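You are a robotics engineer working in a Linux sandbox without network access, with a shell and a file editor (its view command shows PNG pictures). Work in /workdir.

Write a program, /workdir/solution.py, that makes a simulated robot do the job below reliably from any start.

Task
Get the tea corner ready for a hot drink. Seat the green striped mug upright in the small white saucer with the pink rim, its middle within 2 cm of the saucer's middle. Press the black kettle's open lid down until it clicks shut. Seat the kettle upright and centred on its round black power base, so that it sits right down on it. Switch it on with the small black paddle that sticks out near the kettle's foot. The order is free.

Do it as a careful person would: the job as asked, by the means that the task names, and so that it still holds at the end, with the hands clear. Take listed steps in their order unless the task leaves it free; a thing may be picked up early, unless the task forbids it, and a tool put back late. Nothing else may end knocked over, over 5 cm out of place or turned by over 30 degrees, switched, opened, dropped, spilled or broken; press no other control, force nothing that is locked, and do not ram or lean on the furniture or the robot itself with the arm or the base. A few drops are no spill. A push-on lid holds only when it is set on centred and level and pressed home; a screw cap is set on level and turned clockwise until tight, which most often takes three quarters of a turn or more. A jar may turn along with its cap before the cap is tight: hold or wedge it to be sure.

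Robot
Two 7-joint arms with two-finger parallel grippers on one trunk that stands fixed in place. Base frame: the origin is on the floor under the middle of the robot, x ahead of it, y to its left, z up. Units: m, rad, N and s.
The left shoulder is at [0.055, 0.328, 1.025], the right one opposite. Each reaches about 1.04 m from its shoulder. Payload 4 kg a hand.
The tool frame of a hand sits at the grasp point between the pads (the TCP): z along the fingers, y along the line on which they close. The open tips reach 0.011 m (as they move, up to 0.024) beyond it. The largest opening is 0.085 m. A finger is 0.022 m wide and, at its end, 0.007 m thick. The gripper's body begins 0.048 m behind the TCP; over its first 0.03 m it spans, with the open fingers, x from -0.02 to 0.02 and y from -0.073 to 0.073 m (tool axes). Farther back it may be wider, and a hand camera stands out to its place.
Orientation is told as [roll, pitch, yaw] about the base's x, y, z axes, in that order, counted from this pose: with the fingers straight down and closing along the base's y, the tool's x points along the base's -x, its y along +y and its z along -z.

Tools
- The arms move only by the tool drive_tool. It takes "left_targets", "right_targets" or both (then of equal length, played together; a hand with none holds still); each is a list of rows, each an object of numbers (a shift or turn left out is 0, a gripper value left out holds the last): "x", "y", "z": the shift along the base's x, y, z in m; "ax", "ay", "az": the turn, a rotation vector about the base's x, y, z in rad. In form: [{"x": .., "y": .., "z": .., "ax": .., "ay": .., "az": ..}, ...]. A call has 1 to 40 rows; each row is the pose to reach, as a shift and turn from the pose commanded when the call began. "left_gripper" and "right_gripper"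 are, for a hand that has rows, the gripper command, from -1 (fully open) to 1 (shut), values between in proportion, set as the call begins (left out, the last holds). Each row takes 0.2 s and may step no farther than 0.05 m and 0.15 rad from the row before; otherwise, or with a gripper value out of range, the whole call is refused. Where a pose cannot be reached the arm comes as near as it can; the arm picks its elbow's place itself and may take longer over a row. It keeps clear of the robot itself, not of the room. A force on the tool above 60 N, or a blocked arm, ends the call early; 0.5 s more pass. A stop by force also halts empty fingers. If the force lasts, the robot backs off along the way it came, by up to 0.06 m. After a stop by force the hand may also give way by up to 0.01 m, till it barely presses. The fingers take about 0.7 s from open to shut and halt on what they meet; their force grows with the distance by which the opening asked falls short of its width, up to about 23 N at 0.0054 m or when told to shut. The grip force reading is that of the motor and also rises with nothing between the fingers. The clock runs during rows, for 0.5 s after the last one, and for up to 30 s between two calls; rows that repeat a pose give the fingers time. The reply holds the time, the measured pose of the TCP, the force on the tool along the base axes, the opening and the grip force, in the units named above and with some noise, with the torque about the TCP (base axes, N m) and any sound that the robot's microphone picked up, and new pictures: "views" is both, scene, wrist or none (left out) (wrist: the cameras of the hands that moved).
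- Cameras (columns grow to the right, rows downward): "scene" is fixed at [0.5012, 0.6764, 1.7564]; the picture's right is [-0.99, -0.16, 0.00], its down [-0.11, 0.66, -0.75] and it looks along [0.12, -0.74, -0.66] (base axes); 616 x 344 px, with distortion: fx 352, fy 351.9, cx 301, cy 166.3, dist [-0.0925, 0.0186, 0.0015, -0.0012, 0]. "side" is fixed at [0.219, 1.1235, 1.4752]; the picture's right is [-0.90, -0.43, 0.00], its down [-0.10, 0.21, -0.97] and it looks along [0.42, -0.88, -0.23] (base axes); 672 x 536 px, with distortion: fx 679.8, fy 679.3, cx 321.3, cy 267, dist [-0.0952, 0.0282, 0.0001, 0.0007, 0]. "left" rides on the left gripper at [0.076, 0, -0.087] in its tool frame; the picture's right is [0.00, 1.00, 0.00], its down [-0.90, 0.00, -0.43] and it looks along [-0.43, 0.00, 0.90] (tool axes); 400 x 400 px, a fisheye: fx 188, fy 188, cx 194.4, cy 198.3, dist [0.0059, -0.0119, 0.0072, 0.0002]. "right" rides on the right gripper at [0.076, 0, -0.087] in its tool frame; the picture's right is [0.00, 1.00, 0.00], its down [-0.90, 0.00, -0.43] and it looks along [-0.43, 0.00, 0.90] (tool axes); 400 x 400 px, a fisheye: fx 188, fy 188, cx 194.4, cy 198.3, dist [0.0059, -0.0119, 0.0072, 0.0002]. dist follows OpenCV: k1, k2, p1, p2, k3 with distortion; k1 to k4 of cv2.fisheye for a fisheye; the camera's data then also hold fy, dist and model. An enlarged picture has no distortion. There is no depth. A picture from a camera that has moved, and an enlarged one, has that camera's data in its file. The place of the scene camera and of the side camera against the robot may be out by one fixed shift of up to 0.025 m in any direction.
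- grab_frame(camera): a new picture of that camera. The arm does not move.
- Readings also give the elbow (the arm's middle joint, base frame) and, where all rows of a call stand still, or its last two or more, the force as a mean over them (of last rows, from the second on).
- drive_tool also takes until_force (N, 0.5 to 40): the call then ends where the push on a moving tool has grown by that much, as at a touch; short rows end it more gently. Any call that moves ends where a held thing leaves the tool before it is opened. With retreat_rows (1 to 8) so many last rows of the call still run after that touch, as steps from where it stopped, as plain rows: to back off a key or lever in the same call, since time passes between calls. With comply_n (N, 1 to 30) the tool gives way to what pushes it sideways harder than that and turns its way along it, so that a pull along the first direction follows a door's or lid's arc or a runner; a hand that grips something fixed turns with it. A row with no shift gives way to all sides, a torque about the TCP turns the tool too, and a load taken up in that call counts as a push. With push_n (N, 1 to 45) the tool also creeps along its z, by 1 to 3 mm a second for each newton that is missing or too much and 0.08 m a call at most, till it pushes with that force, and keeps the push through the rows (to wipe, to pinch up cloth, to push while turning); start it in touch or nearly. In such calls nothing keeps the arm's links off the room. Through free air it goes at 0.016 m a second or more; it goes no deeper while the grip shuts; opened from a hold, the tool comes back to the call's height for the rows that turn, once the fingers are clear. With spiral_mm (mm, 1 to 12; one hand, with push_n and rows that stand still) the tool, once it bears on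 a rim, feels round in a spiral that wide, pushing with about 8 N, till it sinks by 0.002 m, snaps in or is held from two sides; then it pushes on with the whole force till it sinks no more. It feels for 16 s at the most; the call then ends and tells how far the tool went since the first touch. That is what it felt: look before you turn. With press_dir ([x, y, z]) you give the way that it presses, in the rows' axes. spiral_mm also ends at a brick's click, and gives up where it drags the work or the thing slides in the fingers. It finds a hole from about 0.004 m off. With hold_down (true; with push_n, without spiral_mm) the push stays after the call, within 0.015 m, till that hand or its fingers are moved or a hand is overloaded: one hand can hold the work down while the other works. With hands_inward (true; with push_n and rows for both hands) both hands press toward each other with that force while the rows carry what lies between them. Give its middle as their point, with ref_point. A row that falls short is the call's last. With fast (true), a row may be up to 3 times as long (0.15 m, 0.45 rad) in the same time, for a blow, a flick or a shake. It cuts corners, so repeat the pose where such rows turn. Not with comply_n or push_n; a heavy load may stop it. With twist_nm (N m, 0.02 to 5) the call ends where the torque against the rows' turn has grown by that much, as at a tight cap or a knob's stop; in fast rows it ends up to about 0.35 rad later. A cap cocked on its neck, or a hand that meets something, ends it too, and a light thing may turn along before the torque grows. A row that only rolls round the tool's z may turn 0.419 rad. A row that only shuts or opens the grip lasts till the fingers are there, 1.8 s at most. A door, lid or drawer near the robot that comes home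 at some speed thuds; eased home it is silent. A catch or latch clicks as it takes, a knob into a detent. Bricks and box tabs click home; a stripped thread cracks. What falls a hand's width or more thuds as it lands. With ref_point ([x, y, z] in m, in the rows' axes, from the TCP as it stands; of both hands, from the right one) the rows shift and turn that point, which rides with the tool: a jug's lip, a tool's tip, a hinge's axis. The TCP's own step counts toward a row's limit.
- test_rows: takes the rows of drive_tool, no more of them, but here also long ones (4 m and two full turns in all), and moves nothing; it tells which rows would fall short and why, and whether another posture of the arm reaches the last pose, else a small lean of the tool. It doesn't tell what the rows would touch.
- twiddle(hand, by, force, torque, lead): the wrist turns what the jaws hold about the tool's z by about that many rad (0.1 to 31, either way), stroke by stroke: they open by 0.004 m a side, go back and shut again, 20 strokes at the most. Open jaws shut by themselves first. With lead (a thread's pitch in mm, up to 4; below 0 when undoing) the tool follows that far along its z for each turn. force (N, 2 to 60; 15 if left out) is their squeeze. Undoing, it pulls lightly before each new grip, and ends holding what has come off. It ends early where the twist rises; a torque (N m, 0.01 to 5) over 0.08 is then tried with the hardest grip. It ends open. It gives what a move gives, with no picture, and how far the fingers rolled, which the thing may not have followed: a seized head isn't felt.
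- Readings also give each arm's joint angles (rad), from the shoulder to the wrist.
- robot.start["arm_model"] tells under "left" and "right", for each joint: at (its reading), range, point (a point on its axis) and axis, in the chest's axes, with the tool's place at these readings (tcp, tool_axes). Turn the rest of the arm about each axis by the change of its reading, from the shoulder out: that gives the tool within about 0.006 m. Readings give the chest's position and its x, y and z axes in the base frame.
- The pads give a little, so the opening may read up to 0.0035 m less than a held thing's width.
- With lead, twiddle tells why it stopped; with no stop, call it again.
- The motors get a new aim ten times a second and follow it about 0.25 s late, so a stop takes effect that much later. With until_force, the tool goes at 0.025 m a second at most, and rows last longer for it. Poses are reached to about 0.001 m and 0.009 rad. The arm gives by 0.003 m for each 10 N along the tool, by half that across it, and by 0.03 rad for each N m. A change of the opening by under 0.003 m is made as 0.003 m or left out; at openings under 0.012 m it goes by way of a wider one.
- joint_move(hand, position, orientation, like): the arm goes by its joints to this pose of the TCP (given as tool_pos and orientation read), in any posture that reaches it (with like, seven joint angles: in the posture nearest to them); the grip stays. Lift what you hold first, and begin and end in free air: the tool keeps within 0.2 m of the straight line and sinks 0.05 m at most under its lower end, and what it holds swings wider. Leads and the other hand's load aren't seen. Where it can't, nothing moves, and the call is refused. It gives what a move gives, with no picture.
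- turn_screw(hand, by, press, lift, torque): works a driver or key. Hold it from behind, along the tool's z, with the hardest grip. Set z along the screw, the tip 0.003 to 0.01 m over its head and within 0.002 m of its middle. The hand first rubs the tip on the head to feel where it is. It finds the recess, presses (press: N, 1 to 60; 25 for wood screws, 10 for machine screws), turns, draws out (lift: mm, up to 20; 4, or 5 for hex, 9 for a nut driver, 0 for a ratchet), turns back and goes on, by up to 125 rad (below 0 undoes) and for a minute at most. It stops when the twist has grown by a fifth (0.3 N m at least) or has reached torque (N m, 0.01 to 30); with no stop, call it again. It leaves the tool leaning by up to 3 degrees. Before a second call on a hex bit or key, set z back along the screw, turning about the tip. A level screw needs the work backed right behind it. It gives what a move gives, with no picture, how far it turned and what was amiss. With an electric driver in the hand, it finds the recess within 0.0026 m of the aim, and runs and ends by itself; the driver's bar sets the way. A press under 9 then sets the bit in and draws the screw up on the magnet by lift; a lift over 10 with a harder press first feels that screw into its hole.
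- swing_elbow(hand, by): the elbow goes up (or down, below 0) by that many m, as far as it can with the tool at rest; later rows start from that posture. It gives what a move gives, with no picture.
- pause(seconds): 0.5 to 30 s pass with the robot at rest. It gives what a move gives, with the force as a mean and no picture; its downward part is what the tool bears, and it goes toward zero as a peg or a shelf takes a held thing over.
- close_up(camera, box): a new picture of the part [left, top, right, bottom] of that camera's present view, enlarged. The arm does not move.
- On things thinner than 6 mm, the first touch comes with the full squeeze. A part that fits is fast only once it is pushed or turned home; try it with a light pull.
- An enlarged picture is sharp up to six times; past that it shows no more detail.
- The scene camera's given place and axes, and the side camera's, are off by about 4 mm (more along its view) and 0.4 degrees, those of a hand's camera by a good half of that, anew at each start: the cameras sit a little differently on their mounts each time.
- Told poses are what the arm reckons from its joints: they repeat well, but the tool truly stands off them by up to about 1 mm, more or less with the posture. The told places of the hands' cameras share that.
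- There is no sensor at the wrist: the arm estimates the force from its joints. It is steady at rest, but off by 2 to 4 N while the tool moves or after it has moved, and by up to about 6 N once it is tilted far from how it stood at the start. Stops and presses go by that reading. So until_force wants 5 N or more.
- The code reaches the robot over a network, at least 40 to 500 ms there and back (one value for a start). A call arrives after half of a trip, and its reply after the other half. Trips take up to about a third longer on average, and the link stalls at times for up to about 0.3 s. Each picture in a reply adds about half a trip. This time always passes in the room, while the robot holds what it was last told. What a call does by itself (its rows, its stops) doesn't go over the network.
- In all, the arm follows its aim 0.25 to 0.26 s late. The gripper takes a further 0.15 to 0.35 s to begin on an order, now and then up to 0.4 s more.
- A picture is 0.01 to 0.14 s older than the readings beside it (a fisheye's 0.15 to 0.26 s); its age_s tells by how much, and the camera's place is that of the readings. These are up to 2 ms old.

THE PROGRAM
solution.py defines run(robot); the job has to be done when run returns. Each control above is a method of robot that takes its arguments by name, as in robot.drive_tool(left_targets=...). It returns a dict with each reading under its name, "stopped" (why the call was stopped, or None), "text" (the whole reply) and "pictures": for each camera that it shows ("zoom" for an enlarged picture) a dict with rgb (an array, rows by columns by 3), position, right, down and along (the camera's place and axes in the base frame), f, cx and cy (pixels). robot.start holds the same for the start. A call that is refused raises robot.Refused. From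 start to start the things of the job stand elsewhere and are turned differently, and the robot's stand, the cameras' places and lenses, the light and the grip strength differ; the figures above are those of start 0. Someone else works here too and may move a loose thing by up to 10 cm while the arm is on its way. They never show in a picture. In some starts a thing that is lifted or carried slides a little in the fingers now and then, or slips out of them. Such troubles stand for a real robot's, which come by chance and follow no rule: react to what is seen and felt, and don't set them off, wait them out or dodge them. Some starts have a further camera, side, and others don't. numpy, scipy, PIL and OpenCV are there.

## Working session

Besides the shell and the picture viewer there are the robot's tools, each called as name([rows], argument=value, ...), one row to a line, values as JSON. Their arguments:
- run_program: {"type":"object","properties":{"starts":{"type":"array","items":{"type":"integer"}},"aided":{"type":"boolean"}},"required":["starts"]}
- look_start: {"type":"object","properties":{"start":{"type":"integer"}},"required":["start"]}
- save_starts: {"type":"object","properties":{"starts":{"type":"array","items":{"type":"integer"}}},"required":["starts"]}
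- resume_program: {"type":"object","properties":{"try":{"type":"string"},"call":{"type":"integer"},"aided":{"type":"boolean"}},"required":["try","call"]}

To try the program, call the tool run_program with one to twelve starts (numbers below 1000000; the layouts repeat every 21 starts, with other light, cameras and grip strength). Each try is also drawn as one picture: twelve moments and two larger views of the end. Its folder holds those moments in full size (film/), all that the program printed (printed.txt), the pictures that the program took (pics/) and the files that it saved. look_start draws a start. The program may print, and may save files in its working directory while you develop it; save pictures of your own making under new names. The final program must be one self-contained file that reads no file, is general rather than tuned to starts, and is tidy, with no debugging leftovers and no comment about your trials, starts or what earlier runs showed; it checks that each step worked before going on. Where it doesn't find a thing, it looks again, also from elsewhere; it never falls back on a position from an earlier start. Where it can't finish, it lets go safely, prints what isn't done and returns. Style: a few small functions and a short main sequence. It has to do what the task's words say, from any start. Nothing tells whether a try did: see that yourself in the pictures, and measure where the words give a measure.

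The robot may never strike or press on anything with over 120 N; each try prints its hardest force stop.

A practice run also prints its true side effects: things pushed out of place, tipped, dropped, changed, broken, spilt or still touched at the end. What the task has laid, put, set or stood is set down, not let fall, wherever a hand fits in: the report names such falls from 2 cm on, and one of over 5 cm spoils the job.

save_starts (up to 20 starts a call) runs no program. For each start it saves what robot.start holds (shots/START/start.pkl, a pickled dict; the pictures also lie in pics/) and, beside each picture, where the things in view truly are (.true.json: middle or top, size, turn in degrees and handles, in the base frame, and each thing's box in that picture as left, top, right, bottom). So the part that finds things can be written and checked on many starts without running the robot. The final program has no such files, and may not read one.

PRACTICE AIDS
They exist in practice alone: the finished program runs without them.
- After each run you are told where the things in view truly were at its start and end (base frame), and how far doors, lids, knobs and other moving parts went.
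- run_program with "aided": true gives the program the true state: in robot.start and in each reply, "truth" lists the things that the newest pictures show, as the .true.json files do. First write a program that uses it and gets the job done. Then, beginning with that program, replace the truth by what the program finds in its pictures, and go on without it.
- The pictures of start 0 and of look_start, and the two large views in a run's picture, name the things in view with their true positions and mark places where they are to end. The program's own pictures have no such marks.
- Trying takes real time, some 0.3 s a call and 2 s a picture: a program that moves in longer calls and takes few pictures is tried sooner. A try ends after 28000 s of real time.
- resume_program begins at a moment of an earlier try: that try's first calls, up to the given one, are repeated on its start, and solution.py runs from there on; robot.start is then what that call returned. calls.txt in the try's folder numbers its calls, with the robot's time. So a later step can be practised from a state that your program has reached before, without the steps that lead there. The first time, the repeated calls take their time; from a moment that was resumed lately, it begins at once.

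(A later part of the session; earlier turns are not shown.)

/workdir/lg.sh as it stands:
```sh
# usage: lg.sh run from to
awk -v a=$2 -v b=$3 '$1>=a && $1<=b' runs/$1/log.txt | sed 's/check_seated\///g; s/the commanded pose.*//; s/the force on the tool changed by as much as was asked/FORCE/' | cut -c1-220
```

run_program(starts=[44,52,53,47,46,50], aided=true)

```text
start 44: the program ran to its end; ended at 271 s after 154 calls; force stops 0; side effects: none; picture: runs/018_start44/film.png
truly, at the start (base frame, m): green mug middle [0.641, 0.311, 0.993], turned 180.0 degrees; rose saucer middle [0.853, 0.232, 0.955], turned -128.0 degrees; kettle lid middle [0.747, -0.023, 1.209], turned to 81.9 degrees (shut 0.0, open 82.0); kettle middle [0.769, -0.021, 1.047], turned -175.0 degrees; kettle base top [0.814, -0.31, 0.962], turned -11.0 degrees; kettle switch middle [0.736, 0.07, 0.967], turned to -0.0 degrees (shut 0.0, open 14.0)
truly, at the end (base frame, m): green mug middle [0.837, 0.242, 1.0], turned 146.0 degrees; rose saucer middle [0.852, 0.232, 0.955], turned -129.0 degrees; kettle lid middle [0.813, -0.309, 1.17], turned to -0.0 degrees (shut 0.0, open 82.0); kettle middle [0.789, -0.3, 1.063], turned 162.0 degrees; kettle base top [0.814, -0.31, 0.962], turned -11.0 degrees; kettle switch middle [0.795, -0.205, 0.974], turned to 14.0 degrees (shut 0.0, open 14.0)
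truly, parts that move: kettle lid turns from 0 (shut) to 82 (open) degrees: 81.9 at the start, -0 to 81.9 on the way, -0 at the end; kettle switch turns from 0 (shut) to 14 (open) degrees: -0 at the start, -0 to 14 on the way, 14 at the end; pull-out table slides from 0 (shut) to 340 (open) mm: 0 at the start, 0 to 0 on the way, 0 at the end; tea box lid turns from 0 (shut) to 92 (open) degrees: -0 at the start, -0 to -0 on the way, -0 at the end; egg cup drawer slides from 0 (shut) to 350 (open) mm: 0 at the start, 0 to 0 on the way, 0 at the end; odds drawer slides from 0 (shut) to 350 (open) mm: 0 at the start, 0 to 0 on the way, 0 at the end; left microwave door turns from 0 (shut) to 100 (open) degrees: 0 at the start, 0 to 0 on the way, 0 at the end; bread bin lid turns from 0 (shut) to 78 (open) degrees: -0 at the start, -0 to -0 on the way, -0 at the end
The tea corner is ready.

start 52: the program ran to its end; ended at 335 s after 206 calls; force stops 0; side effects: none; picture: runs/018_start52/film.png
truly, at the start (base frame, m): green mug middle [0.639, 0.234, 0.993], turned 180.0 degrees; rose saucer middle [0.64, 0.066, 0.955], turned 13.0 degrees; kettle lid middle [0.589, -0.089, 1.209], turned to 81.9 degrees (shut 0.0, open 82.0); kettle middle [0.611, -0.088, 1.047], turned 179.0 degrees; kettle base top [0.672, -0.322, 0.962], turned -10.0 degrees; kettle switch middle [0.588, 0.005, 0.967], turned to -0.0 degrees (shut 0.0, open 14.0); kettle base middle [0.672, -0.322, 0.956], turned 60.0 degrees
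truly, at the end (base frame, m): green mug middle [0.628, 0.081, 1.0], turned 128.0 degrees; rose saucer middle [0.64, 0.067, 0.955], turned 13.0 degrees; kettle lid middle [0.67, -0.323, 1.17], turned to -0.0 degrees (shut 0.0, open 82.0); kettle middle [0.646, -0.313, 1.063], turned 159.0 degrees; kettle base top [0.673, -0.323, 0.962], turned -11.0 degrees; kettle switch middle [0.657, -0.219, 0.974], turned to 14.0 degrees (shut 0.0, open 14.0); kettle base middle [0.673, -0.323, 0.956], turned 59.0 degrees
truly, parts that move: kettle lid turns from 0 (shut) to 82 (open) degrees: 81.9 at the start, -0 to 81.9 on the way, -0 at the end; kettle switch turns from 0 (shut) to 14 (open) degrees: -0 at the start, -0 to 14 on the way, 14 at the end; pull-out table slides from 0 (shut) to 340 (open) mm: 0 at the start, 0 to 0 on the way, 0 at the end; egg cup drawer slides from 0 (shut) to 350 (open) mm: 0 at the start, 0 to 0 on the way, 0 at the end; odds drawer slides from 0 (shut) to 350 (open) mm: 0 at the start, 0 to 0 on the way, 0 at the end; tea box lid turns from 0 (shut) to 92 (open) degrees: -0 at the start, -0 to -0 on the way, -0 at the end
Seat the kettle on its base: the kettle does not stand in the middle of the power base.
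The tea corner is ready.

start 53: the program ran to its end; ended at 304 s after 154 calls; force stops 0; side effects: none; picture: runs/018_start53/film.png
truly, at the start (base frame, m): green mug middle [0.632, 0.259, 0.993], turned 180.0 degrees; rose saucer middle [0.675, 0.098, 0.955], turned 82.0 degrees; kettle lid middle [0.628, -0.11, 1.209], turned to 81.9 degrees (shut 0.0, open 82.0); kettle middle [0.649, -0.103, 1.047], turned -163.0 degrees; kettle base top [0.839, -0.343, 0.962], turned -168.0 degrees; kettle switch middle [0.599, -0.021, 0.967], turned to -0.0 degrees (shut 0.0, open 14.0)
truly, at the end (base frame, m): green mug middle [0.66, 0.11, 1.0], turned 143.0 degrees; rose saucer middle [0.675, 0.099, 0.955], turned 82.0 degrees; kettle lid middle [0.835, -0.34, 1.17], turned to -0.0 degrees (shut 0.0, open 82.0); kettle middle [0.811, -0.331, 1.063], turned 161.0 degrees; kettle base top [0.839, -0.343, 0.962], turned -168.0 degrees; kettle switch middle [0.819, -0.236, 0.974], turned to 14.0 degrees (shut 0.0, open 14.0)
truly, parts that move: kettle lid turns from 0 (shut) to 82 (open) degrees: 81.9 at the start, -0 to 81.9 on the way, -0 at the end; kettle switch turns from 0 (shut) to 14 (open) degrees: -0 at the start, -0 to 14 on the way, 14 at the end; pull-out table slides from 0 (shut) to 340 (open) mm: 0 at the start, 0 to 0 on the way, 0 at the end; egg cup drawer slides from 0 (shut) to 350 (open) mm: 0 at the start, 0 to 0 on the way, 0 at the end; odds drawer slides from 0 (shut) to 350 (open) mm: 0 at the start, 0 to 0 on the way, 0 at the end; tea box lid turns from 0 (shut) to 92 (open) degrees: -0 at the start, -0 to -0 on the way, -0 at the end; left microwave door turns from 0 (shut) to 100 (open) degrees: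 0 at the start, 0 to 0 on the way, 0 at the end
The tea corner is ready.

start 47: the program ran to its end; ended at 245 s after 164 calls; force stops 0; side effects: none; picture: runs/018_start47/film.png
truly, at the start (base frame, m): green mug middle [0.684, 0.24, 0.993], turned 180.0 degrees; rose saucer middle [0.808, -0.042, 0.955], turned 62.0 degrees; kettle lid middle [0.563, -0.038, 1.209], turned to 81.9 degrees (shut 0.0, open 82.0); kettle middle [0.574, -0.018, 1.047], turned -120.0 degrees; kettle base top [0.643, -0.28, 0.962], turned -111.0 degrees; kettle switch middle [0.481, 0.007, 0.967], turned to -0.0 degrees (shut 0.0, open 14.0); kettle base middle [0.643, -0.28, 0.956], turned -41.0 degrees
truly, at the end (base frame, m): green mug middle [0.792, -0.031, 1.0], turned 145.0 degrees; rose saucer middle [0.807, -0.042, 0.955], turned 62.0 degrees; kettle lid middle [0.644, -0.283, 1.17], turned to -0.0 degrees (shut 0.0, open 82.0); kettle middle [0.627, -0.303, 1.063], turned -130.0 degrees; kettle base top [0.643, -0.28, 0.962], turned -111.0 degrees; kettle switch middle [0.541, -0.262, 0.974], turned to 14.0 degrees (shut 0.0, open 14.0); kettle base middle [0.643, -0.28, 0.956], turned -41.0 degrees
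truly, parts that move: kettle lid turns from 0 (shut) to 82 (open) degrees: 81.9 at the start, -0 to 81.9 on the way, -0 at the end; kettle switch turns from 0 (shut) to 14 (open) degrees: -0 at the start, -0 to 14 on the way, 14 at the end; pull-out table slides from 0 (shut) to 340 (open) mm: 0 at the start, 0 to 0 on the way, 0 at the end; egg cup drawer slides from 0 (shut) to 350 (open) mm: 0 at the start, 0 to 0 on the way, 0 at the end; odds drawer slides from 0 (shut) to 350 (open) mm: 0 at the start, 0 to 0 on the way, 0 at the end; tea box lid turns from 0 (shut) to 92 (open) degrees: -0 at the start, -0 to -0 on the way, -0 at the end
The tea corner is ready.

start 46: the program ran to its end; ended at 267 s after 154 calls; force stops 0; side effects: none; picture: runs/018_start46/film.png
truly, at the start (base frame, m): green mug middle [0.752, 0.363, 0.993], turned 180.0 degrees; rose saucer middle [0.858, 0.086, 0.955], turned -102.0 degrees; kettle lid middle [0.645, -0.109, 1.209], turned to 81.9 degrees (shut 0.0, open 82.0); kettle middle [0.667, -0.103, 1.047], turned -166.0 degrees; kettle base top [0.746, -0.345, 0.962], turned -94.0 degrees; kettle switch middle [0.62, -0.019, 0.967], turned to -0.0 degrees (shut 0.0, open 14.0); kettle base middle [0.746, -0.345, 0.956], turned -24.0 degrees
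truly, at the end (base frame, m): green mug middle [0.843, 0.097, 1.0], turned 145.0 degrees; rose saucer middle [0.858, 0.086, 0.955], turned -102.0 degrees; kettle lid middle [0.745, -0.349, 1.17], turned to -0.0 degrees (shut 0.0, open 82.0); kettle middle [0.721, -0.34, 1.063], turned 161.0 degrees; kettle switch middle [0.729, -0.245, 0.974], turned to 14.0 degrees (shut 0.0, open 14.0)
truly, parts that move: kettle lid turns from 0 (shut) to 82 (open) degrees: 81.9 at the start, -0 to 81.9 on the way, -0 at the end; kettle switch turns from 0 (shut) to 14 (open) degrees: -0 at the start, -0 to 14 on the way, 14 at the end; pull-out table slides from 0 (shut) to 340 (open) mm: 0 at the start, 0 to 0 on the way, 0 at the end; egg cup drawer slides from 0 (shut) to 350 (open) mm: 0 at the start, 0 to 0 on the way, 0 at the end; odds drawer slides from 0 (shut) to 350 (open) mm: 0 at the start, 0 to 0 on the way, 0 at the end; tea box lid turns from 0 (shut) to 92 (open) degrees: -0 at the start, -0 to -0 on the way, -0 at the end; bread bin lid turns from 0 (shut) to 78 (open) degrees: -0 at the start, -0 to -0 on the way, -0 at the end; cutlery drawer slides from 0 (shut) to 350 (open) mm: 0 at the start, 0 to 0 on the way, 0 at the end
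The tea corner is ready.

start 50: the program ran to its end; ended at 244 s after 151 calls; force stops 0; side effects: none; picture: runs/018_start50/film.png
truly, at the start (base frame, m): green mug middle [0.797, 0.419, 0.993], turned 180.0 degrees; rose saucer middle [0.816, 0.141, 0.955], turned 72.0 degrees; kettle lid middle [0.565, 0.096, 1.209], turned to 81.9 degrees (shut 0.0, open 82.0); kettle middle [0.587, 0.098, 1.047], turned -176.0 degrees; kettle base top [0.625, -0.247, 0.962], turned 128.0 degrees; kettle switch middle [0.556, 0.189, 0.967], turned to -0.0 degrees (shut 0.0, open 14.0); kettle base middle [0.625, -0.247, 0.956], turned -162.0 degrees
truly, at the end (base frame, m): green mug middle [0.802, 0.154, 1.0], turned 135.0 degrees; rose saucer middle [0.815, 0.141, 0.955], turned 72.0 degrees; kettle lid middle [0.623, -0.245, 1.17], turned to -0.0 degrees (shut 0.0, open 82.0); kettle middle [0.6, -0.236, 1.063], turned 161.0 degrees; kettle base top [0.625, -0.247, 0.962], turned 128.0 degrees; kettle switch middle [0.607, -0.141, 0.974], turned to 14.0 degrees (shut 0.0, open 14.0); kettle base middle [0.625, -0.247, 0.956], turned -162.0 degrees
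truly, parts that move: kettle lid turns from 0 (shut) to 82 (open) degrees: 81.9 at the start, -0 to 81.9 on the way, -0 at the end; kettle switch turns from 0 (shut) to 14 (open) degrees: -0 at the start, -0 to 14 on the way, 14 at the end; pull-out table slides from 0 (shut) to 340 (open) mm: 0 at the start, 0 to 0 on the way, 0 at the end; strip lamp switch turns from 0 (shut) to 18 (open) degrees: 0 at the start, 0 to 0 on the way, 0 at the end; odds drawer slides from 0 (shut) to 350 (open) mm: 0 at the start, 0 to 0 on the way, 0 at the end; egg cup drawer slides from 0 (shut) to 350 (open) mm: 0 at the start, 0 to 0 on the way, 0 at the end; bread bin lid turns from 0 (shut) to 78 (open) degrees: -0 at the start, -0 to -0 on the way, -0 at the end; cutlery drawer slides from 0 (shut) to 350 (open) mm: 0 at the start, 0 to 0 on the way, 0 at the end
The tea corner is ready.
```

```bash
cd /workdir && cat > sm.sh <<'EOF'
# usage: sm.sh 018
for d in runs/$1*; do echo "== $d"; grep "SEATED\|PRINT\|LEANS\|REFUSED\|out of reach\|thud\|blocked\|left the" $d/log.txt | grep -v "corner is ready" | sed 's/ q \[[^]]*\] / /' | cut -c1-${2:-150}; done
EOF
sh sm.sh 018; sh lg.sh 018_start52 100 165 | grep -v "travel\| l d " | sed 's/ q \[[^]]*\] //; s/power base/B/; s/kettle/K/; s/gap 0.0/g/' | cut -c1-140
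```

```text
== runs/018_start44
138   SEATED kettle off 3.1 lean 0.0 TRUE off 2.8 z 16.0 lean 0.0
217   SEATED mug off 2.8 lean 0.0 TRUE off 2.5 z 7.0 lean 0.0
== runs/018_start46
136   SEATED kettle off 0.3 lean 0.0 TRUE off 5.1 z 16.0 lean 0.0
213   SEATED mug off 0.6 lean 0.0 TRUE off 1.9 z 7.0 lean 0.0
== runs/018_start47
126   SEATED kettle off 3.9 lean 0.0 TRUE off 2.8 z 16.0 lean 0.0
200   SEATED mug off 1.0 lean 0.0 TRUE off 1.9 z 7.0 lean 0.0
== runs/018_start50
134   SEATED kettle off 2.6 lean 0.0 TRUE off 2.9 z 16.0 lean 0.0
205   SEATED mug off 1.6 lean 0.0 TRUE off 2.1 z 7.0 lean 0.0
== runs/018_start52
136   V LEANS #73 kettle [ 0.679 -0.314  0.965] yaw 161 lean 3.5 M0.82 0.76z 0.84 ERR [-2.  4. -1.] [ 1.  1. -0.]
136   SEATED kettle off 8.6 lean 3.5 TRUE off 8.7 z 20.4 lean 3.7
136 PRINT Seat the kettle on its base: the kettle does not stand in the middle of the power base.
161   V LEANS #88 kettle [ 0.683 -0.315  0.966] yaw 161 lean 4.0 M0.60 0.79z 0.54z ERR [3. 3. 1.] [ 0. -0.  0.]
161   V LEANS #92 kettle [ 0.682 -0.312  0.965] yaw 162 lean 4.1 M0.61 0.77z 0.56z ERR [ 1.  6. -0.] [1. 0. 1.]
185   V LEANS #98 kettle [ 0.68  -0.316  0.968] yaw 162 lean 3.8 M0.87 0.78z 0.88 ERR [-0.  2.  2.] [-0. -0.  0.]
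188   V LEANS #101 kettle [ 0.681 -0.315  0.968] yaw 162 lean 4.1 M0.76 0.77z 0.76 ERR [0. 3. 2.] [ 0. -0.  1.]
222   SEATED kettle off 1.3 lean 0.0 TRUE off 0.4 z 16.0 lean 0.0
293   SEATED mug off 0.4 lean 0.0 TRUE off 2.2 z 7.0 lean 0.0
== runs/018_start53
160   SEATED kettle off 1.2 lean 0.0 TRUE off 2.6 z 16.0 lean 0.0
246   SEATED mug off 0.7 lean 0.0 TRUE off 1.9 z 7.0 lean 0.0
101 #45 r d approach [ 0.524 -0.144  1.082] F [ 2. -1. -1.] g621
101   V approach near #47 K [ 0.64  -0.087  0.945] yaw 179 lean 0.0 M0.68 0.67z 0.68 ERR [-0.  2.  0.] [0. 0. 0.]
105 #48 r d seat_K [ 0.524 -0.086  1.07 ] F [ 2. -3. -2.] g621
108 #49 r d grasp [ 0.524 -0.085  1.07 ] F [ 2. -3. -1.] g405
110 #50 r d carry [ 0.525 -0.085  1.112] F [  3.  -1. -16.] g405
110   V held #52 K [ 0.642 -0.085  0.992] yaw 180 lean 1.6 M0.39 0.69z 0.30 ERR [-1.  1.  2.] [1. 0. 0.]
112 #53 r d carry [ 0.532 -0.124  1.112] F [  2.  -1. -17.] g405
112   V held #55 K [ 0.649 -0.134  0.992] yaw 175 lean 2.1 M0.34 0.61z 0.26 ERR [1. 3. 3.] [ 1. -0.  0.]
117 #56 r d carry [ 0.567 -0.28   1.111] F [  3.   0. -15.] g405
122   V held #60 K [ 0.671 -0.315  0.983] yaw 162 lean 1.8 M0.38 0.64z 0.21 ERR [-3.  2. -2.] [0. 2. 1.]
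122   V spot near #62 B [ 0.672 -0.319  0.945] yaw 47 lean 0.0 M0.78 0.78z 0.00z ERR [-0.  3.  0.]
125 #63 r d carry [ 0.565 -0.28   1.098] F [  4.  -1. -14.] g405
125   V held #65 K [ 0.672 -0.316  0.973] yaw 160 lean 0.8 M0.37 0.64z 0.19 ERR [-4.  2. -3.] [0. 2. 0.]
125   V spot near #67 B [ 0.672 -0.319  0.945] yaw 158 lean 0.0 M0.70 0.70z 0.00z ERR [-0.  3.  0.]
128 #68 r d carry [ 0.565 -0.281  1.099] F [  4.  -1. -14.] g405
130 #69 r d seat_K [ 0.563 -0.281  1.084] F [ 1. -1. -9.] g396["stopped in row 12 (right hand): FORCE; 
134 #70 r d let_go [ 0.563 -0.281  1.083] F [ 3. -2. -0.] g639
136 #71 r d let_go [ 0.525 -0.38   1.107] F [ 4.  0. -2.] g639
136   V find near #73 K [ 0.676 -0.321  0.961] yaw 156 lean 0.0 M0.68 0.61z 0.72 ERR [-5. -4. -4.] [-2.  3. -5.]
136   V LEANS #73 K [ 0.679 -0.314  0.965] yaw 161 lean 3.5 M0.82 0.76z 0.84 ERR [-2.  4. -1.] [ 1.  1. -0.]
136   V check_seated near #75 B [ 0.673 -0.32   0.945] yaw -146 lean 0.0 M0.49 0.60z 0.38z ERR [-0.  2.  0.]
136   V check_seated wide #77 B [ 0.673 -0.321  0.945] yaw 54 lean 0.0 M0.48 0.56 0.38 ERR [-0.  1.  0.]
136   V check_seated near #79 B [ 0.673 -0.32   0.945] yaw -179 lean 0.0 M0.49 0.59z 0.38z ERR [-0.  2.  0.]
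136   SEATED K off 8.6 lean 3.5 TRUE off 8.7 z 20.4 lean 3.7
136 PRINT Seat the K on its base: the kettle does not stand in the middle of the B.
141 #80 r d clear_hands [ 0.489 -0.471  1.128] F [ 3. -1. -2.] g639
161 STEP seat_K
161   V find near #88 K [ 0.675 -0.319  0.961] yaw 162 lean 0.0 M0.55 0.82z 0.48z ERR [-6. -2. -4.] [-2.  3.  1.]
161   V LEANS #88 K [ 0.683 -0.315  0.966] yaw 161 lean 4.0 M0.60 0.79z 0.54z ERR [3. 3. 1.] [ 0. -0.  0.]
161   V find wide #90 K [0.927 0.402 0.945] yaw 31 lean 0.0 M0.28 0.31 0.22 ERR [247. 719. -20.] [   3.    4. -130.]
161   V find wide #90 K [ 0.953 -0.01   0.945] yaw -173 lean 0.0 M0.14 0.13 0.14 ERR [272. 307. -20.] [-3.  3. 26.]
161   V find wide #90 K [ 0.682 -0.318  0.945] yaw 154 lean 0.0 M0.39 0.13 0.46 ERR [  2.  -0. -20.] [-2.  3. -8.]
161   V find wide #90 K [ 0.682 -0.318  0.945] yaw 153 lean 0.0 M0.39 0.14 0.46 ERR [  2.  -0. -20.] [-2.  3. -8.]
161   V find wide #90 K [ 0.677 -0.317  0.961] yaw 162 lean 0.0 M0.54 0.76 0.48 ERR [-3.  1. -4.] [-2.  3.  1.]
161   V find near #92 K [ 0.676 -0.318  0.961] yaw 162 lean 0.0 M0.57 0.79z 0.51z ERR [-4. -1. -4.] [-2.  3.  1.]
161   V LEANS #92 K [ 0.682 -0.312  0.965] yaw 162 lean 4.1 M0.61 0.77z 0.56z ERR [ 1.  6. -0.] [1. 0. 1.]
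161   V spot near #94 B [ 0.674 -0.322  0.945] yaw -155 lean 0.0 M0.73 0.52z 0.79z ERR [1. 0. 0.]
```

run_program(starts=[21,38,26,43,45,49,51,54,55,57,58,60], aided=true)

```text
start 21: the program ran to its end; ended at 300 s after 168 calls; force stops 0; side effects: none; picture: runs/019_start21/film.png
truly, at the start (base frame, m): green mug middle [0.757, 0.305, 0.993], turned 180.0 degrees; rose saucer middle [0.761, 0.11, 0.955], turned 78.0 degrees; kettle lid middle [0.634, -0.06, 1.209], turned to 81.9 degrees (shut 0.0, open 82.0); kettle middle [0.657, -0.063, 1.047], turned 170.0 degrees; kettle base top [0.682, -0.449, 0.962], turned 103.0 degrees; kettle switch middle [0.648, 0.033, 0.967], turned to -0.0 degrees (shut 0.0, open 14.0); kettle base middle [0.682, -0.449, 0.956], turned 173.0 degrees
truly, at the end (base frame, m): green mug middle [0.746, 0.121, 1.0], turned 145.0 degrees; rose saucer middle [0.761, 0.11, 0.955], turned 77.0 degrees; kettle lid middle [0.679, -0.449, 1.17], turned to -0.0 degrees (shut 0.0, open 82.0); kettle middle [0.656, -0.44, 1.063], turned 160.0 degrees; kettle base top [0.682, -0.449, 0.962], turned 103.0 degrees; kettle switch middle [0.664, -0.345, 0.974], turned to 14.0 degrees (shut 0.0, open 14.0); kettle base middle [0.682, -0.449, 0.956], turned 173.0 degrees
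truly, parts that move: kettle lid turns from 0 (shut) to 82 (open) degrees: 81.9 at the start, -0 to 81.9 on the way, -0 at the end; kettle switch turns from 0 (shut) to 14 (open) degrees: -0 at the start, -0 to 14 on the way, 14 at the end; pull-out table slides from 0 (shut) to 340 (open) mm: 0 at the start, 0 to 0 on the way, 0 at the end; strip lamp switch turns from 0 (shut) to 18 (open) degrees: 0 at the start, 0 to 0 on the way, 0 at the end; egg cup drawer slides from 0 (shut) to 350 (open) mm: 0 at the start, 0 to 0 on the way, 0 at the end; odds drawer slides from 0 (shut) to 350 (open) mm: 0 at the start, 0 to 0 on the way, 0 at the end; tea box lid turns from 0 (shut) to 92 (open) degrees: -0 at the start, -0 to -0 on the way, -0 at the end; left microwave door turns from 0 (shut) to 100 (open) degrees: 0 at the start, 0 to 0 on the way, 0 at the end
The tea corner is ready.

start 38: the program ran to its end; ended at 309 s after 175 calls; force stops 0; side effects: none; picture: runs/019_start38/film.png
truly, at the start (base frame, m): green mug middle [0.759, 0.39, 0.993], turned 180.0 degrees; rose saucer middle [0.815, -0.026, 0.955], turned 0.0 degrees; kettle lid middle [0.628, -0.004, 1.209], turned to 81.9 degrees (shut 0.0, open 82.0); kettle middle [0.627, -0.026, 1.047], turned 87.0 degrees; kettle base top [0.731, -0.381, 0.962], turned -64.0 degrees; kettle switch middle [0.721, -0.007, 0.967], turned to -0.0 degrees (shut 0.0, open 14.0); kettle base middle [0.731, -0.381, 0.956], turned 6.0 degrees
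truly, at the end (base frame, m): green mug middle [0.799, -0.015, 1.0], turned 145.0 degrees; rose saucer middle [0.815, -0.026, 0.955], turned 0.0 degrees; kettle lid middle [0.731, -0.379, 1.17], turned to -0.0 degrees (shut 0.0, open 82.0); kettle middle [0.707, -0.371, 1.063], turned 162.0 degrees; kettle base top [0.731, -0.381, 0.962], turned -64.0 degrees; kettle switch middle [0.712, -0.276, 0.974], turned to 14.0 degrees (shut 0.0, open 14.0); kettle base middle [0.731, -0.381, 0.956], turned 6.0 degrees
truly, parts that move: kettle lid turns from 0 (shut) to 82 (open) degrees: 81.9 at the start, -0 to 81.9 on the way, -0 at the end; kettle switch turns from 0 (shut) to 14 (open) degrees: -0 at the start, -0 to 14 on the way, 14 at the end; pull-out table slides from 0 (shut) to 340 (open) mm: 0 at the start, 0 to 0 on the way, 0 at the end; strip lamp switch turns from 0 (shut) to 18 (open) degrees: 0 at the start, 0 to 0 on the way, 0 at the end; odds drawer slides from 0 (shut) to 350 (open) mm: 0 at the start, 0 to 0 on the way, 0 at the end; egg cup drawer slides from 0 (shut) to 350 (open) mm: 0 at the start, 0 to 0 on the way, 0 at the end; tea box lid turns from 0 (shut) to 92 (open) degrees: -0 at the start, -0 to -0 on the way, -0 at the end; left microwave door turns from 0 (shut) to 100 (open) degrees: 0 at the start, 0 to 0 on the way, 0 at the end
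The tea corner is ready.

start 26: the program ran to its end; ended at 276 s after 164 calls; force stops 0; side effects: none; picture: runs/019_start26/film.png
truly, at the start (base frame, m): green mug middle [0.684, 0.24, 0.993], turned 180.0 degrees; rose saucer middle [0.808, -0.042, 0.955], turned 62.0 degrees; kettle lid middle [0.563, -0.038, 1.209], turned to 81.9 degrees (shut 0.0, open 82.0); kettle middle [0.574, -0.018, 1.047], turned -120.0 degrees; kettle base top [0.643, -0.28, 0.962], turned -111.0 degrees; kettle switch middle [0.481, 0.007, 0.967], turned to -0.0 degrees (shut 0.0, open 14.0); kettle base middle [0.643, -0.28, 0.956], turned -41.0 degrees
truly, at the end (base frame, m): green mug middle [0.793, -0.03, 1.0], turned 145.0 degrees; rose saucer middle [0.808, -0.041, 0.955], turned 62.0 degrees; kettle lid middle [0.642, -0.282, 1.17], turned to -0.0 degrees (shut 0.0, open 82.0); kettle middle [0.626, -0.301, 1.063], turned -129.0 degrees; kettle switch middle [0.539, -0.262, 0.974], turned to 14.0 degrees (shut 0.0, open 14.0); kettle base middle [0.643, -0.28, 0.956], turned -41.0 degrees
truly, parts that move: kettle lid turns from 0 (shut) to 82 (open) degrees: 81.9 at the start, -0 to 81.9 on the way, -0 at the end; kettle switch turns from 0 (shut) to 14 (open) degrees: -0 at the start, -0 to 14 on the way, 14 at the end; pull-out table slides from 0 (shut) to 340 (open) mm: 0 at the start, 0 to 0 on the way, 0 at the end; egg cup drawer slides from 0 (shut) to 350 (open) mm: 0 at the start, 0 to 0 on the way, 0 at the end; odds drawer slides from 0 (shut) to 350 (open) mm: 0 at the start, 0 to 0 on the way, 0 at the end; tea box lid turns from 0 (shut) to 92 (open) degrees: -0 at the start, -0 to -0 on the way, -0 at the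 end; strip lamp switch turns from 0 (shut) to 18 (open) degrees: 0 at the start, 0 to 0 on the way, 0 at the end
The tea corner is ready.

start 43: the program ran to its end; ended at 280 s after 151 calls; force stops 0; side effects: none; picture: runs/019_start43/film.png
truly, at the start (base frame, m): green mug middle [0.612, 0.385, 0.993], turned 180.0 degrees; rose saucer middle [0.716, 0.235, 0.955], turned -20.0 degrees; kettle lid middle [0.578, 0.036, 1.209], turned to 81.9 degrees (shut 0.0, open 82.0); kettle middle [0.6, 0.035, 1.047], turned 176.0 degrees; kettle base top [0.76, -0.209, 0.962], turned 127.0 degrees; kettle switch middle [0.582, 0.13, 0.967], turned to -0.0 degrees (shut 0.0, open 14.0); kettle base middle [0.76, -0.209, 0.956], turned -163.0 degrees
truly, at the end (base frame, m): green mug middle [0.704, 0.246, 1.0], turned 145.0 degrees; rose saucer middle [0.716, 0.235, 0.955], turned -20.0 degrees; kettle lid middle [0.756, -0.207, 1.17], turned to -0.0 degrees (shut 0.0, open 82.0); kettle middle [0.732, -0.198, 1.063], turned 160.0 degrees; kettle base top [0.76, -0.209, 0.962], turned 127.0 degrees; kettle switch middle [0.741, -0.103, 0.974], turned to 14.0 degrees (shut 0.0, open 14.0)
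truly, parts that move: kettle lid turns from 0 (shut) to 82 (open) degrees: 81.9 at the start, -0 to 81.9 on the way, -0 at the end; kettle switch turns from 0 (shut) to 14 (open) degrees: -0 at the start, -0 to 14 on the way, 14 at the end; pull-out table slides from 0 (shut) to 340 (open) mm: 0 at the start, 0 to 0 on the way, 0 at the end; strip lamp switch turns from 0 (shut) to 18 (open) degrees: 0 at the start, 0 to 0 on the way, 0 at the end; odds drawer slides from 0 (shut) to 350 (open) mm: 0 at the start, 0 to 0 on the way, 0 at the end; egg cup drawer slides from 0 (shut) to 350 (open) mm: 0 at the start, 0 to 0 on the way, 0 at the end; tea box lid turns from 0 (shut) to 92 (open) degrees: -0 at the start, -0 to -0 on the way, -0 at the end; bread bin lid turns from 0 (shut) to 78 (open) degrees: -0 at the start, -0 to -0 on the way, -0 at the end
The tea corner is ready.

start 45: the program ran to its end; ended at 266 s after 153 calls; force stops 0; side effects: none; picture: runs/019_start45/film.png
truly, at the start (base frame, m): green mug middle [0.705, 0.32, 0.993], turned 180.0 degrees; rose saucer middle [0.802, 0.146, 0.955], turned -96.0 degrees; kettle lid middle [0.629, -0.081, 1.209], turned to 81.9 degrees (shut 0.0, open 82.0); kettle middle [0.651, -0.08, 1.047], turned -180.0 degrees; kettle base top [0.724, -0.266, 0.962], turned 120.0 degrees; kettle switch middle [0.627, 0.013, 0.967], turned to -0.0 degrees (shut 0.0, open 14.0); kettle base middle [0.724, -0.266, 0.956], turned -170.0 degrees
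truly, at the end (base frame, m): green mug middle [0.786, 0.158, 1.0], turned 145.0 degrees; rose saucer middle [0.802, 0.147, 0.955], turned -96.0 degrees; kettle lid middle [0.719, -0.265, 1.17], turned to -0.0 degrees (shut 0.0, open 82.0); kettle middle [0.696, -0.256, 1.063], turned 160.0 degrees; kettle base top [0.724, -0.266, 0.962], turned 120.0 degrees; kettle switch middle [0.705, -0.161, 0.974], turned to 14.0 degrees (shut 0.0, open 14.0)
truly, parts that move: kettle lid turns from 0 (shut) to 82 (open) degrees: 81.9 at the start, -0 to 81.9 on the way, -0 at the end; kettle switch turns from 0 (shut) to 14 (open) degrees: -0 at the start, -0 to 14 on the way, 14 at the end; pull-out table slides from 0 (shut) to 340 (open) mm: 0 at the start, 0 to 0 on the way, 0 at the end; egg cup drawer slides from 0 (shut) to 350 (open) mm: 0 at the start, 0 to 0 on the way, 0 at the end; odds drawer slides from 0 (shut) to 350 (open) mm: 0 at the start, 0 to 0 on the way, 0 at the end; bread bin lid turns from 0 (shut) to 78 (open) degrees: -0 at the start, -0 to -0 on the way, -0 at the end; cutlery drawer slides from 0 (shut) to 350 (open) mm: 0 at the start, 0 to 0 on the way, 0 at the end; strip lamp switch turns from 0 (shut) to 18 (open) degrees: 0 at the start, 0 to 0 on the way, 0 at the end
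The tea corner is ready.

start 49: the program ran to its end; ended at 245 s after 151 calls; force stops 0; side effects: none; picture: runs/019_start49/film.png
truly, at the start (base frame, m): green mug middle [0.597, 0.369, 0.993], turned 180.0 degrees; rose saucer middle [0.608, 0.103, 0.955], turned -165.0 degrees; kettle lid middle [0.626, -0.127, 1.209], turned to 81.9 degrees (shut 0.0, open 82.0); kettle middle [0.644, -0.14, 1.047], turned 145.0 degrees; kettle base top [0.69, -0.379, 0.962], turned -66.0 degrees; kettle switch middle [0.677, -0.049, 0.967], turned to -0.0 degrees (shut 0.0, open 14.0); kettle base middle [0.69, -0.379, 0.956], turned 4.0 degrees
truly, at the end (base frame, m): green mug middle [0.595, 0.117, 1.0], turned 133.0 degrees; rose saucer middle [0.608, 0.103, 0.955], turned -165.0 degrees; kettle lid middle [0.688, -0.378, 1.17], turned to -0.0 degrees (shut 0.0, open 82.0); kettle middle [0.664, -0.369, 1.063], turned 161.0 degrees; kettle base top [0.69, -0.379, 0.962], turned -66.0 degrees; kettle switch middle [0.671, -0.275, 0.974], turned to 14.0 degrees (shut 0.0, open 14.0); kettle base middle [0.69, -0.379, 0.956], turned 4.0 degrees
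truly, parts that move: kettle lid turns from 0 (shut) to 82 (open) degrees: 81.9 at the start, -0 to 81.9 on the way, -0 at the end; kettle switch turns from 0 (shut) to 14 (open) degrees: -0 at the start, -0 to 14 on the way, 14 at the end; pull-out table slides from 0 (shut) to 340 (open) mm: 0 at the start, 0 to 0 on the way, 0 at the end; strip lamp switch turns from 0 (shut) to 18 (open) degrees: 0 at the start, 0 to 0 on the way, 0 at the end; odds drawer slides from 0 (shut) to 350 (open) mm: 0 at the start, 0 to 0 on the way, 0 at the end; egg cup drawer slides from 0 (shut) to 350 (open) mm: 0 at the start, 0 to 0 on the way, 0 at the end; tea box lid turns from 0 (shut) to 92 (open) degrees: -0 at the start, -0 to -0 on the way, -0 at the end; bread bin lid turns from 0 (shut) to 78 (open) degrees: -0 at the start, -0 to -0 on the way, -0 at the end
The tea corner is ready.

start 51: the program ran to its end; ended at 331 s after 204 calls; force stops 0; side effects: none; picture: runs/019_start51/film.png
truly, at the start (base frame, m): green mug middle [0.66, 0.31, 0.993], turned 180.0 degrees; rose saucer middle [0.788, 0.113, 0.955], turned 114.0 degrees; kettle lid middle [0.705, -0.12, 1.209], turned to 81.9 degrees (shut 0.0, open 82.0); kettle middle [0.723, -0.105, 1.047], turned -141.0 degrees; kettle base top [0.775, -0.478, 0.962], turned -4.0 degrees; kettle switch middle [0.645, -0.048, 0.967], turned to -0.0 degrees (shut 0.0, open 14.0)
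truly, at the end (base frame, m): green mug middle [0.778, 0.128, 1.0], turned 125.0 degrees; rose saucer middle [0.788, 0.113, 0.955], turned 113.0 degrees; kettle lid middle [0.774, -0.483, 1.17], turned to -0.0 degrees (shut 0.0, open 82.0); kettle middle [0.757, -0.502, 1.063], turned -130.0 degrees; kettle base top [0.775, -0.478, 0.962], turned -4.0 degrees; kettle switch middle [0.671, -0.461, 0.974], turned to 14.0 degrees (shut 0.0, open 14.0)
truly, parts that move: kettle lid turns from 0 (shut) to 82 (open) degrees: 81.9 at the start, -0 to 81.9 on the way, -0 at the end; kettle switch turns from 0 (shut) to 14 (open) degrees: -0 at the start, -0 to 14 on the way, 14 at the end; pull-out table slides from 0 (shut) to 340 (open) mm: 0 at the start, 0 to 0 on the way, 0 at the end; odds drawer slides from 0 (shut) to 350 (open) mm: 0 at the start, 0 to 0 on the way, 0 at the end; egg cup drawer slides from 0 (shut) to 350 (open) mm: 0 at the start, 0 to 0 on the way, 0 at the end; tea box lid turns from 0 (shut) to 92 (open) degrees: -0 at the start, -0 to -0 on the way, -0 at the end; bread bin lid turns from 0 (shut) to 78 (open) degrees: -0 at the start, -0 to -0 on the way, -0 at the end; cutlery drawer slides from 0 (shut) to 350 (open) mm: 0 at the start, 0 to 0 on the way, 0 at the end
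Seat the mug in the saucer: the left hand was held up (stopped in row 14 (left hand): the held thing left the tool; the commanded pose is now the measured one).
The tea corner is ready.

start 54: the program ran to its end; ended at 239 s after 154 calls; force stops 0; side effects: none; picture: runs/019_start54/film.png
truly, at the start (base frame, m): green mug middle [0.766, 0.367, 0.993], turned 180.0 degrees; rose saucer middle [0.582, 0.141, 0.955], turned -23.0 degrees; kettle lid middle [0.6, -0.089, 1.209], turned to 81.9 degrees (shut 0.0, open 82.0); kettle middle [0.622, -0.085, 1.047], turned -171.0 degrees; kettle base top [0.672, -0.369, 0.962], turned -117.0 degrees; kettle switch middle [0.584, 0.003, 0.967], turned to -0.0 degrees (shut 0.0, open 14.0); kettle base middle [0.672, -0.369, 0.956], turned -47.0 degrees
truly, at the end (base frame, m): green mug middle [0.579, 0.159, 1.0], turned 100.0 degrees; rose saucer middle [0.582, 0.141, 0.955], turned -23.0 degrees; kettle lid middle [0.667, -0.367, 1.17], turned to -0.0 degrees (shut 0.0, open 82.0); kettle middle [0.643, -0.358, 1.063], turned 160.0 degrees; kettle base top [0.672, -0.369, 0.962], turned -117.0 degrees; kettle switch middle [0.652, -0.263, 0.974], turned to 14.0 degrees (shut 0.0, open 14.0); kettle base middle [0.672, -0.369, 0.956], turned -47.0 degrees
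truly, parts that move: kettle lid turns from 0 (shut) to 82 (open) degrees: 81.9 at the start, -0 to 81.9 on the way, -0 at the end; kettle switch turns from 0 (shut) to 14 (open) degrees: -0 at the start, -0 to 14 on the way, 14 at the end; pull-out table slides from 0 (shut) to 340 (open) mm: 0 at the start, 0 to 0 on the way, 0 at the end; egg cup drawer slides from 0 (shut) to 350 (open) mm: 0 at the start, 0 to 0 on the way, 0 at the end; odds drawer slides from 0 (shut) to 350 (open) mm: 0 at the start, 0 to 0 on the way, 0 at the end; tea box lid turns from 0 (shut) to 92 (open) degrees: -0 at the start, -0 to -0 on the way, -0 at the end; left microwave door turns from 0 (shut) to 100 (open) degrees: 0 at the start, 0 to 0 on the way, 0 at the end; bread bin lid turns from 0 (shut) to 78 (open) degrees: -0 at the start, -0 to -0 on the way, -0 at the end
The tea corner is ready.

start 55: the program ran to its end; ended at 264 s after 160 calls; force stops 0; side effects: none; picture: runs/019_start55/film.png
truly, at the start (base frame, m): green mug middle [0.604, 0.279, 0.993], turned 180.0 degrees; rose saucer middle [0.789, -0.009, 0.955], turned 170.0 degrees; kettle lid middle [0.569, 0.009, 1.209], turned to 81.9 degrees (shut 0.0, open 82.0); kettle middle [0.571, -0.013, 1.047], turned 94.0 degrees; kettle base top [0.664, -0.364, 0.962], turned -144.0 degrees; kettle switch middle [0.662, 0.018, 0.967], turned to -0.0 degrees (shut 0.0, open 14.0); kettle base middle [0.664, -0.364, 0.956], turned -74.0 degrees
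truly, at the end (base frame, m): green mug middle [0.773, 0.002, 1.0], turned 145.0 degrees; rose saucer middle [0.789, -0.009, 0.955], turned 170.0 degrees; kettle lid middle [0.659, -0.362, 1.17], turned to -0.0 degrees (shut 0.0, open 82.0); kettle middle [0.635, -0.353, 1.063], turned 159.0 degrees; kettle base top [0.664, -0.364, 0.962], turned -144.0 degrees; kettle switch middle [0.645, -0.258, 0.974], turned to 14.0 degrees (shut 0.0, open 14.0); kettle base middle [0.664, -0.364, 0.956], turned -74.0 degrees
truly, parts that move: kettle lid turns from 0 (shut) to 82 (open) degrees: 81.9 at the start, -0 to 81.9 on the way, -0 at the end; kettle switch turns from 0 (shut) to 14 (open) degrees: -0 at the start, -0 to 14 on the way, 14 at the end; pull-out table slides from 0 (shut) to 340 (open) mm: 0 at the start, 0 to 0 on the way, 0 at the end; odds drawer slides from 0 (shut) to 350 (open) mm: 0 at the start, 0 to 0 on the way, 0 at the end; egg cup drawer slides from 0 (shut) to 350 (open) mm: 0 at the start, 0 to 0 on the way, 0 at the end; tea box lid turns from 0 (shut) to 92 (open) degrees: -0 at the start, -0 to -0 on the way, -0 at the end; bread bin lid turns from 0 (shut) to 78 (open) degrees: -0 at the start, -0 to -0 on the way, -0 at the end; cutlery drawer slides from 0 (shut) to 350 (open) mm: 0 at the start, 0 to 0 on the way, 0 at the end
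The tea corner is ready.

start 57: the program ran to its end; ended at 238 s after 147 calls; force stops 0; side effects: none; picture: runs/019_start57/film.png
truly, at the start (base frame, m): green mug middle [0.545, 0.483, 0.993], turned 180.0 degrees; rose saucer middle [0.767, 0.211, 0.955], turned 25.0 degrees; kettle lid middle [0.562, -0.049, 1.209], turned to 81.9 degrees (shut 0.0, open 82.0); kettle middle [0.56, -0.071, 1.047], turned 83.0 degrees; kettle base top [0.641, -0.334, 0.962], turned -118.0 degrees; kettle switch middle [0.655, -0.059, 0.967], turned to -0.0 degrees (shut 0.0, open 14.0); kettle base middle [0.641, -0.334, 0.956], turned -48.0 degrees
truly, at the end (base frame, m): green mug middle [0.754, 0.225, 1.0], turned 132.0 degrees; rose saucer middle [0.767, 0.211, 0.955], turned 25.0 degrees; kettle lid middle [0.639, -0.333, 1.17], turned to -0.0 degrees (shut 0.0, open 82.0); kettle middle [0.615, -0.325, 1.063], turned 161.0 degrees; kettle base top [0.641, -0.334, 0.962], turned -118.0 degrees; kettle switch middle [0.622, -0.23, 0.974], turned to 14.0 degrees (shut 0.0, open 14.0); kettle base middle [0.641, -0.334, 0.956], turned -48.0 degrees
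truly, parts that move: kettle lid turns from 0 (shut) to 82 (open) degrees: 81.9 at the start, -0 to 81.9 on the way, -0 at the end; kettle switch turns from 0 (shut) to 14 (open) degrees: -0 at the start, -0 to 14 on the way, 14 at the end; pull-out table slides from 0 (shut) to 340 (open) mm: 0 at the start, 0 to 0 on the way, 0 at the end; odds drawer slides from 0 (shut) to 350 (open) mm: 0 at the start, 0 to 0 on the way, 0 at the end; egg cup drawer slides from 0 (shut) to 350 (open) mm: 0 at the start, 0 to 0 on the way, 0 at the end; bread bin lid turns from 0 (shut) to 78 (open) degrees: -0 at the start, -0 to -0 on the way, -0 at the end; cutlery drawer slides from 0 (shut) to 350 (open) mm: 0 at the start, 0 to 0 on the way, 0 at the end; strip lamp switch turns from 0 (shut) to 18 (open) degrees: 0 at the start, 0 to 0 on the way, 0 at the end
The tea corner is ready.

start 58: the program ran to its end; ended at 271 s after 190 calls; force stops 0; side effects: none; picture: runs/019_start58/film.png
truly, at the start (base frame, m): green mug middle [0.794, 0.398, 0.993], turned 180.0 degrees; rose saucer middle [0.857, 0.19, 0.955], turned 30.0 degrees; kettle lid middle [0.624, -0.019, 1.209], turned to 81.9 degrees (shut 0.0, open 82.0); kettle middle [0.641, -0.004, 1.047], turned -139.0 degrees; kettle base top [0.776, -0.26, 0.962], turned 12.0 degrees; kettle switch middle [0.562, 0.051, 0.967], turned to -0.0 degrees (shut 0.0, open 14.0); kettle base middle [0.776, -0.26, 0.956], turned 82.0 degrees
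truly, at the end (base frame, m): green mug middle [0.842, 0.201, 1.0], turned 145.0 degrees; rose saucer middle [0.857, 0.19, 0.955], turned 31.0 degrees; kettle lid middle [0.795, -0.27, 1.174], turned to -0.0 degrees (shut 0.0, open 82.0); kettle middle [0.773, -0.294, 1.07], turned -130.0 degrees; kettle base top [0.788, -0.275, 0.962], turned 17.0 degrees; kettle switch middle [0.682, -0.258, 0.982], turned to 14.0 degrees (shut 0.0, open 14.0)
truly, parts that move: kettle lid turns from 0 (shut) to 82 (open) degrees: 81.9 at the start, -0 to 81.9 on the way, -0 at the end; kettle switch turns from 0 (shut) to 14 (open) degrees: -0 at the start, -0 to 14 on the way, 14 at the end; pull-out table slides from 0 (shut) to 340 (open) mm: 0 at the start, 0 to 0 on the way, 0 at the end; strip lamp switch turns from 0 (shut) to 18 (open) degrees: 0 at the start, 0 to 0 on the way, 0 at the end; odds drawer slides from 0 (shut) to 350 (open) mm: 0 at the start, 0 to 0 on the way, 0 at the end; egg cup drawer slides from 0 (shut) to 350 (open) mm: 0 at the start, 0 to 0 on the way, 0 at the end; tea box lid turns from 0 (shut) to 92 (open) degrees: -0 at the start, -0 to -0 on the way, -0 at the end; bread bin lid turns from 0 (shut) to 78 (open) degrees: -0 at the start, -0 to -0 on the way, -0 at the end
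The tea corner is ready.

start 60: the program ran to its end; ended at 249 s after 162 calls; force stops 0; side effects: none; picture: runs/019_start60/film.png
truly, at the start (base frame, m): green mug middle [0.65, 0.397, 0.993], turned 180.0 degrees; rose saucer middle [0.747, 0.167, 0.955], turned -165.0 degrees; kettle lid middle [0.606, -0.103, 1.209], turned to 81.9 degrees (shut 0.0, open 82.0); kettle middle [0.623, -0.088, 1.047], turned -140.0 degrees; kettle base top [0.767, -0.397, 0.962], turned 90.0 degrees; kettle switch middle [0.544, -0.033, 0.967], turned to -0.0 degrees (shut 0.0, open 14.0); kettle base middle [0.767, -0.397, 0.956], turned 160.0 degrees
truly, at the end (base frame, m): green mug middle [0.731, 0.178, 1.0], turned 145.0 degrees; rose saucer middle [0.746, 0.167, 0.955], turned -165.0 degrees; kettle lid middle [0.766, -0.398, 1.17], turned to -0.0 degrees (shut 0.0, open 82.0); kettle middle [0.749, -0.417, 1.063], turned -130.0 degrees; kettle base top [0.767, -0.397, 0.962], turned 90.0 degrees; kettle switch middle [0.663, -0.377, 0.974], turned to 14.0 degrees (shut 0.0, open 14.0)
truly, parts that move: kettle lid turns from 0 (shut) to 82 (open) degrees: 81.9 at the start, -0 to 81.9 on the way, -0 at the end; kettle switch turns from 0 (shut) to 14 (open) degrees: -0 at the start, -0 to 14 on the way, 14 at the end; pull-out table slides from 0 (shut) to 340 (open) mm: 0 at the start, 0 to 0 on the way, 0 at the end; odds drawer slides from 0 (shut) to 350 (open) mm: 0 at the start, 0 to 0 on the way, 0 at the end; egg cup drawer slides from 0 (shut) to 350 (open) mm: 0 at the start, 0 to 0 on the way, 0 at the end; tea box lid turns from 0 (shut) to 92 (open) degrees: -0 at the start, -0 to -0 on the way, -0 at the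 end; bread bin lid turns from 0 (shut) to 78 (open) degrees: -0 at the start, -0 to -0 on the way, -0 at the end; cutlery drawer slides from 0 (shut) to 350 (open) mm: 0 at the start, 0 to 0 on the way, 0 at the end
The tea corner is ready.
```

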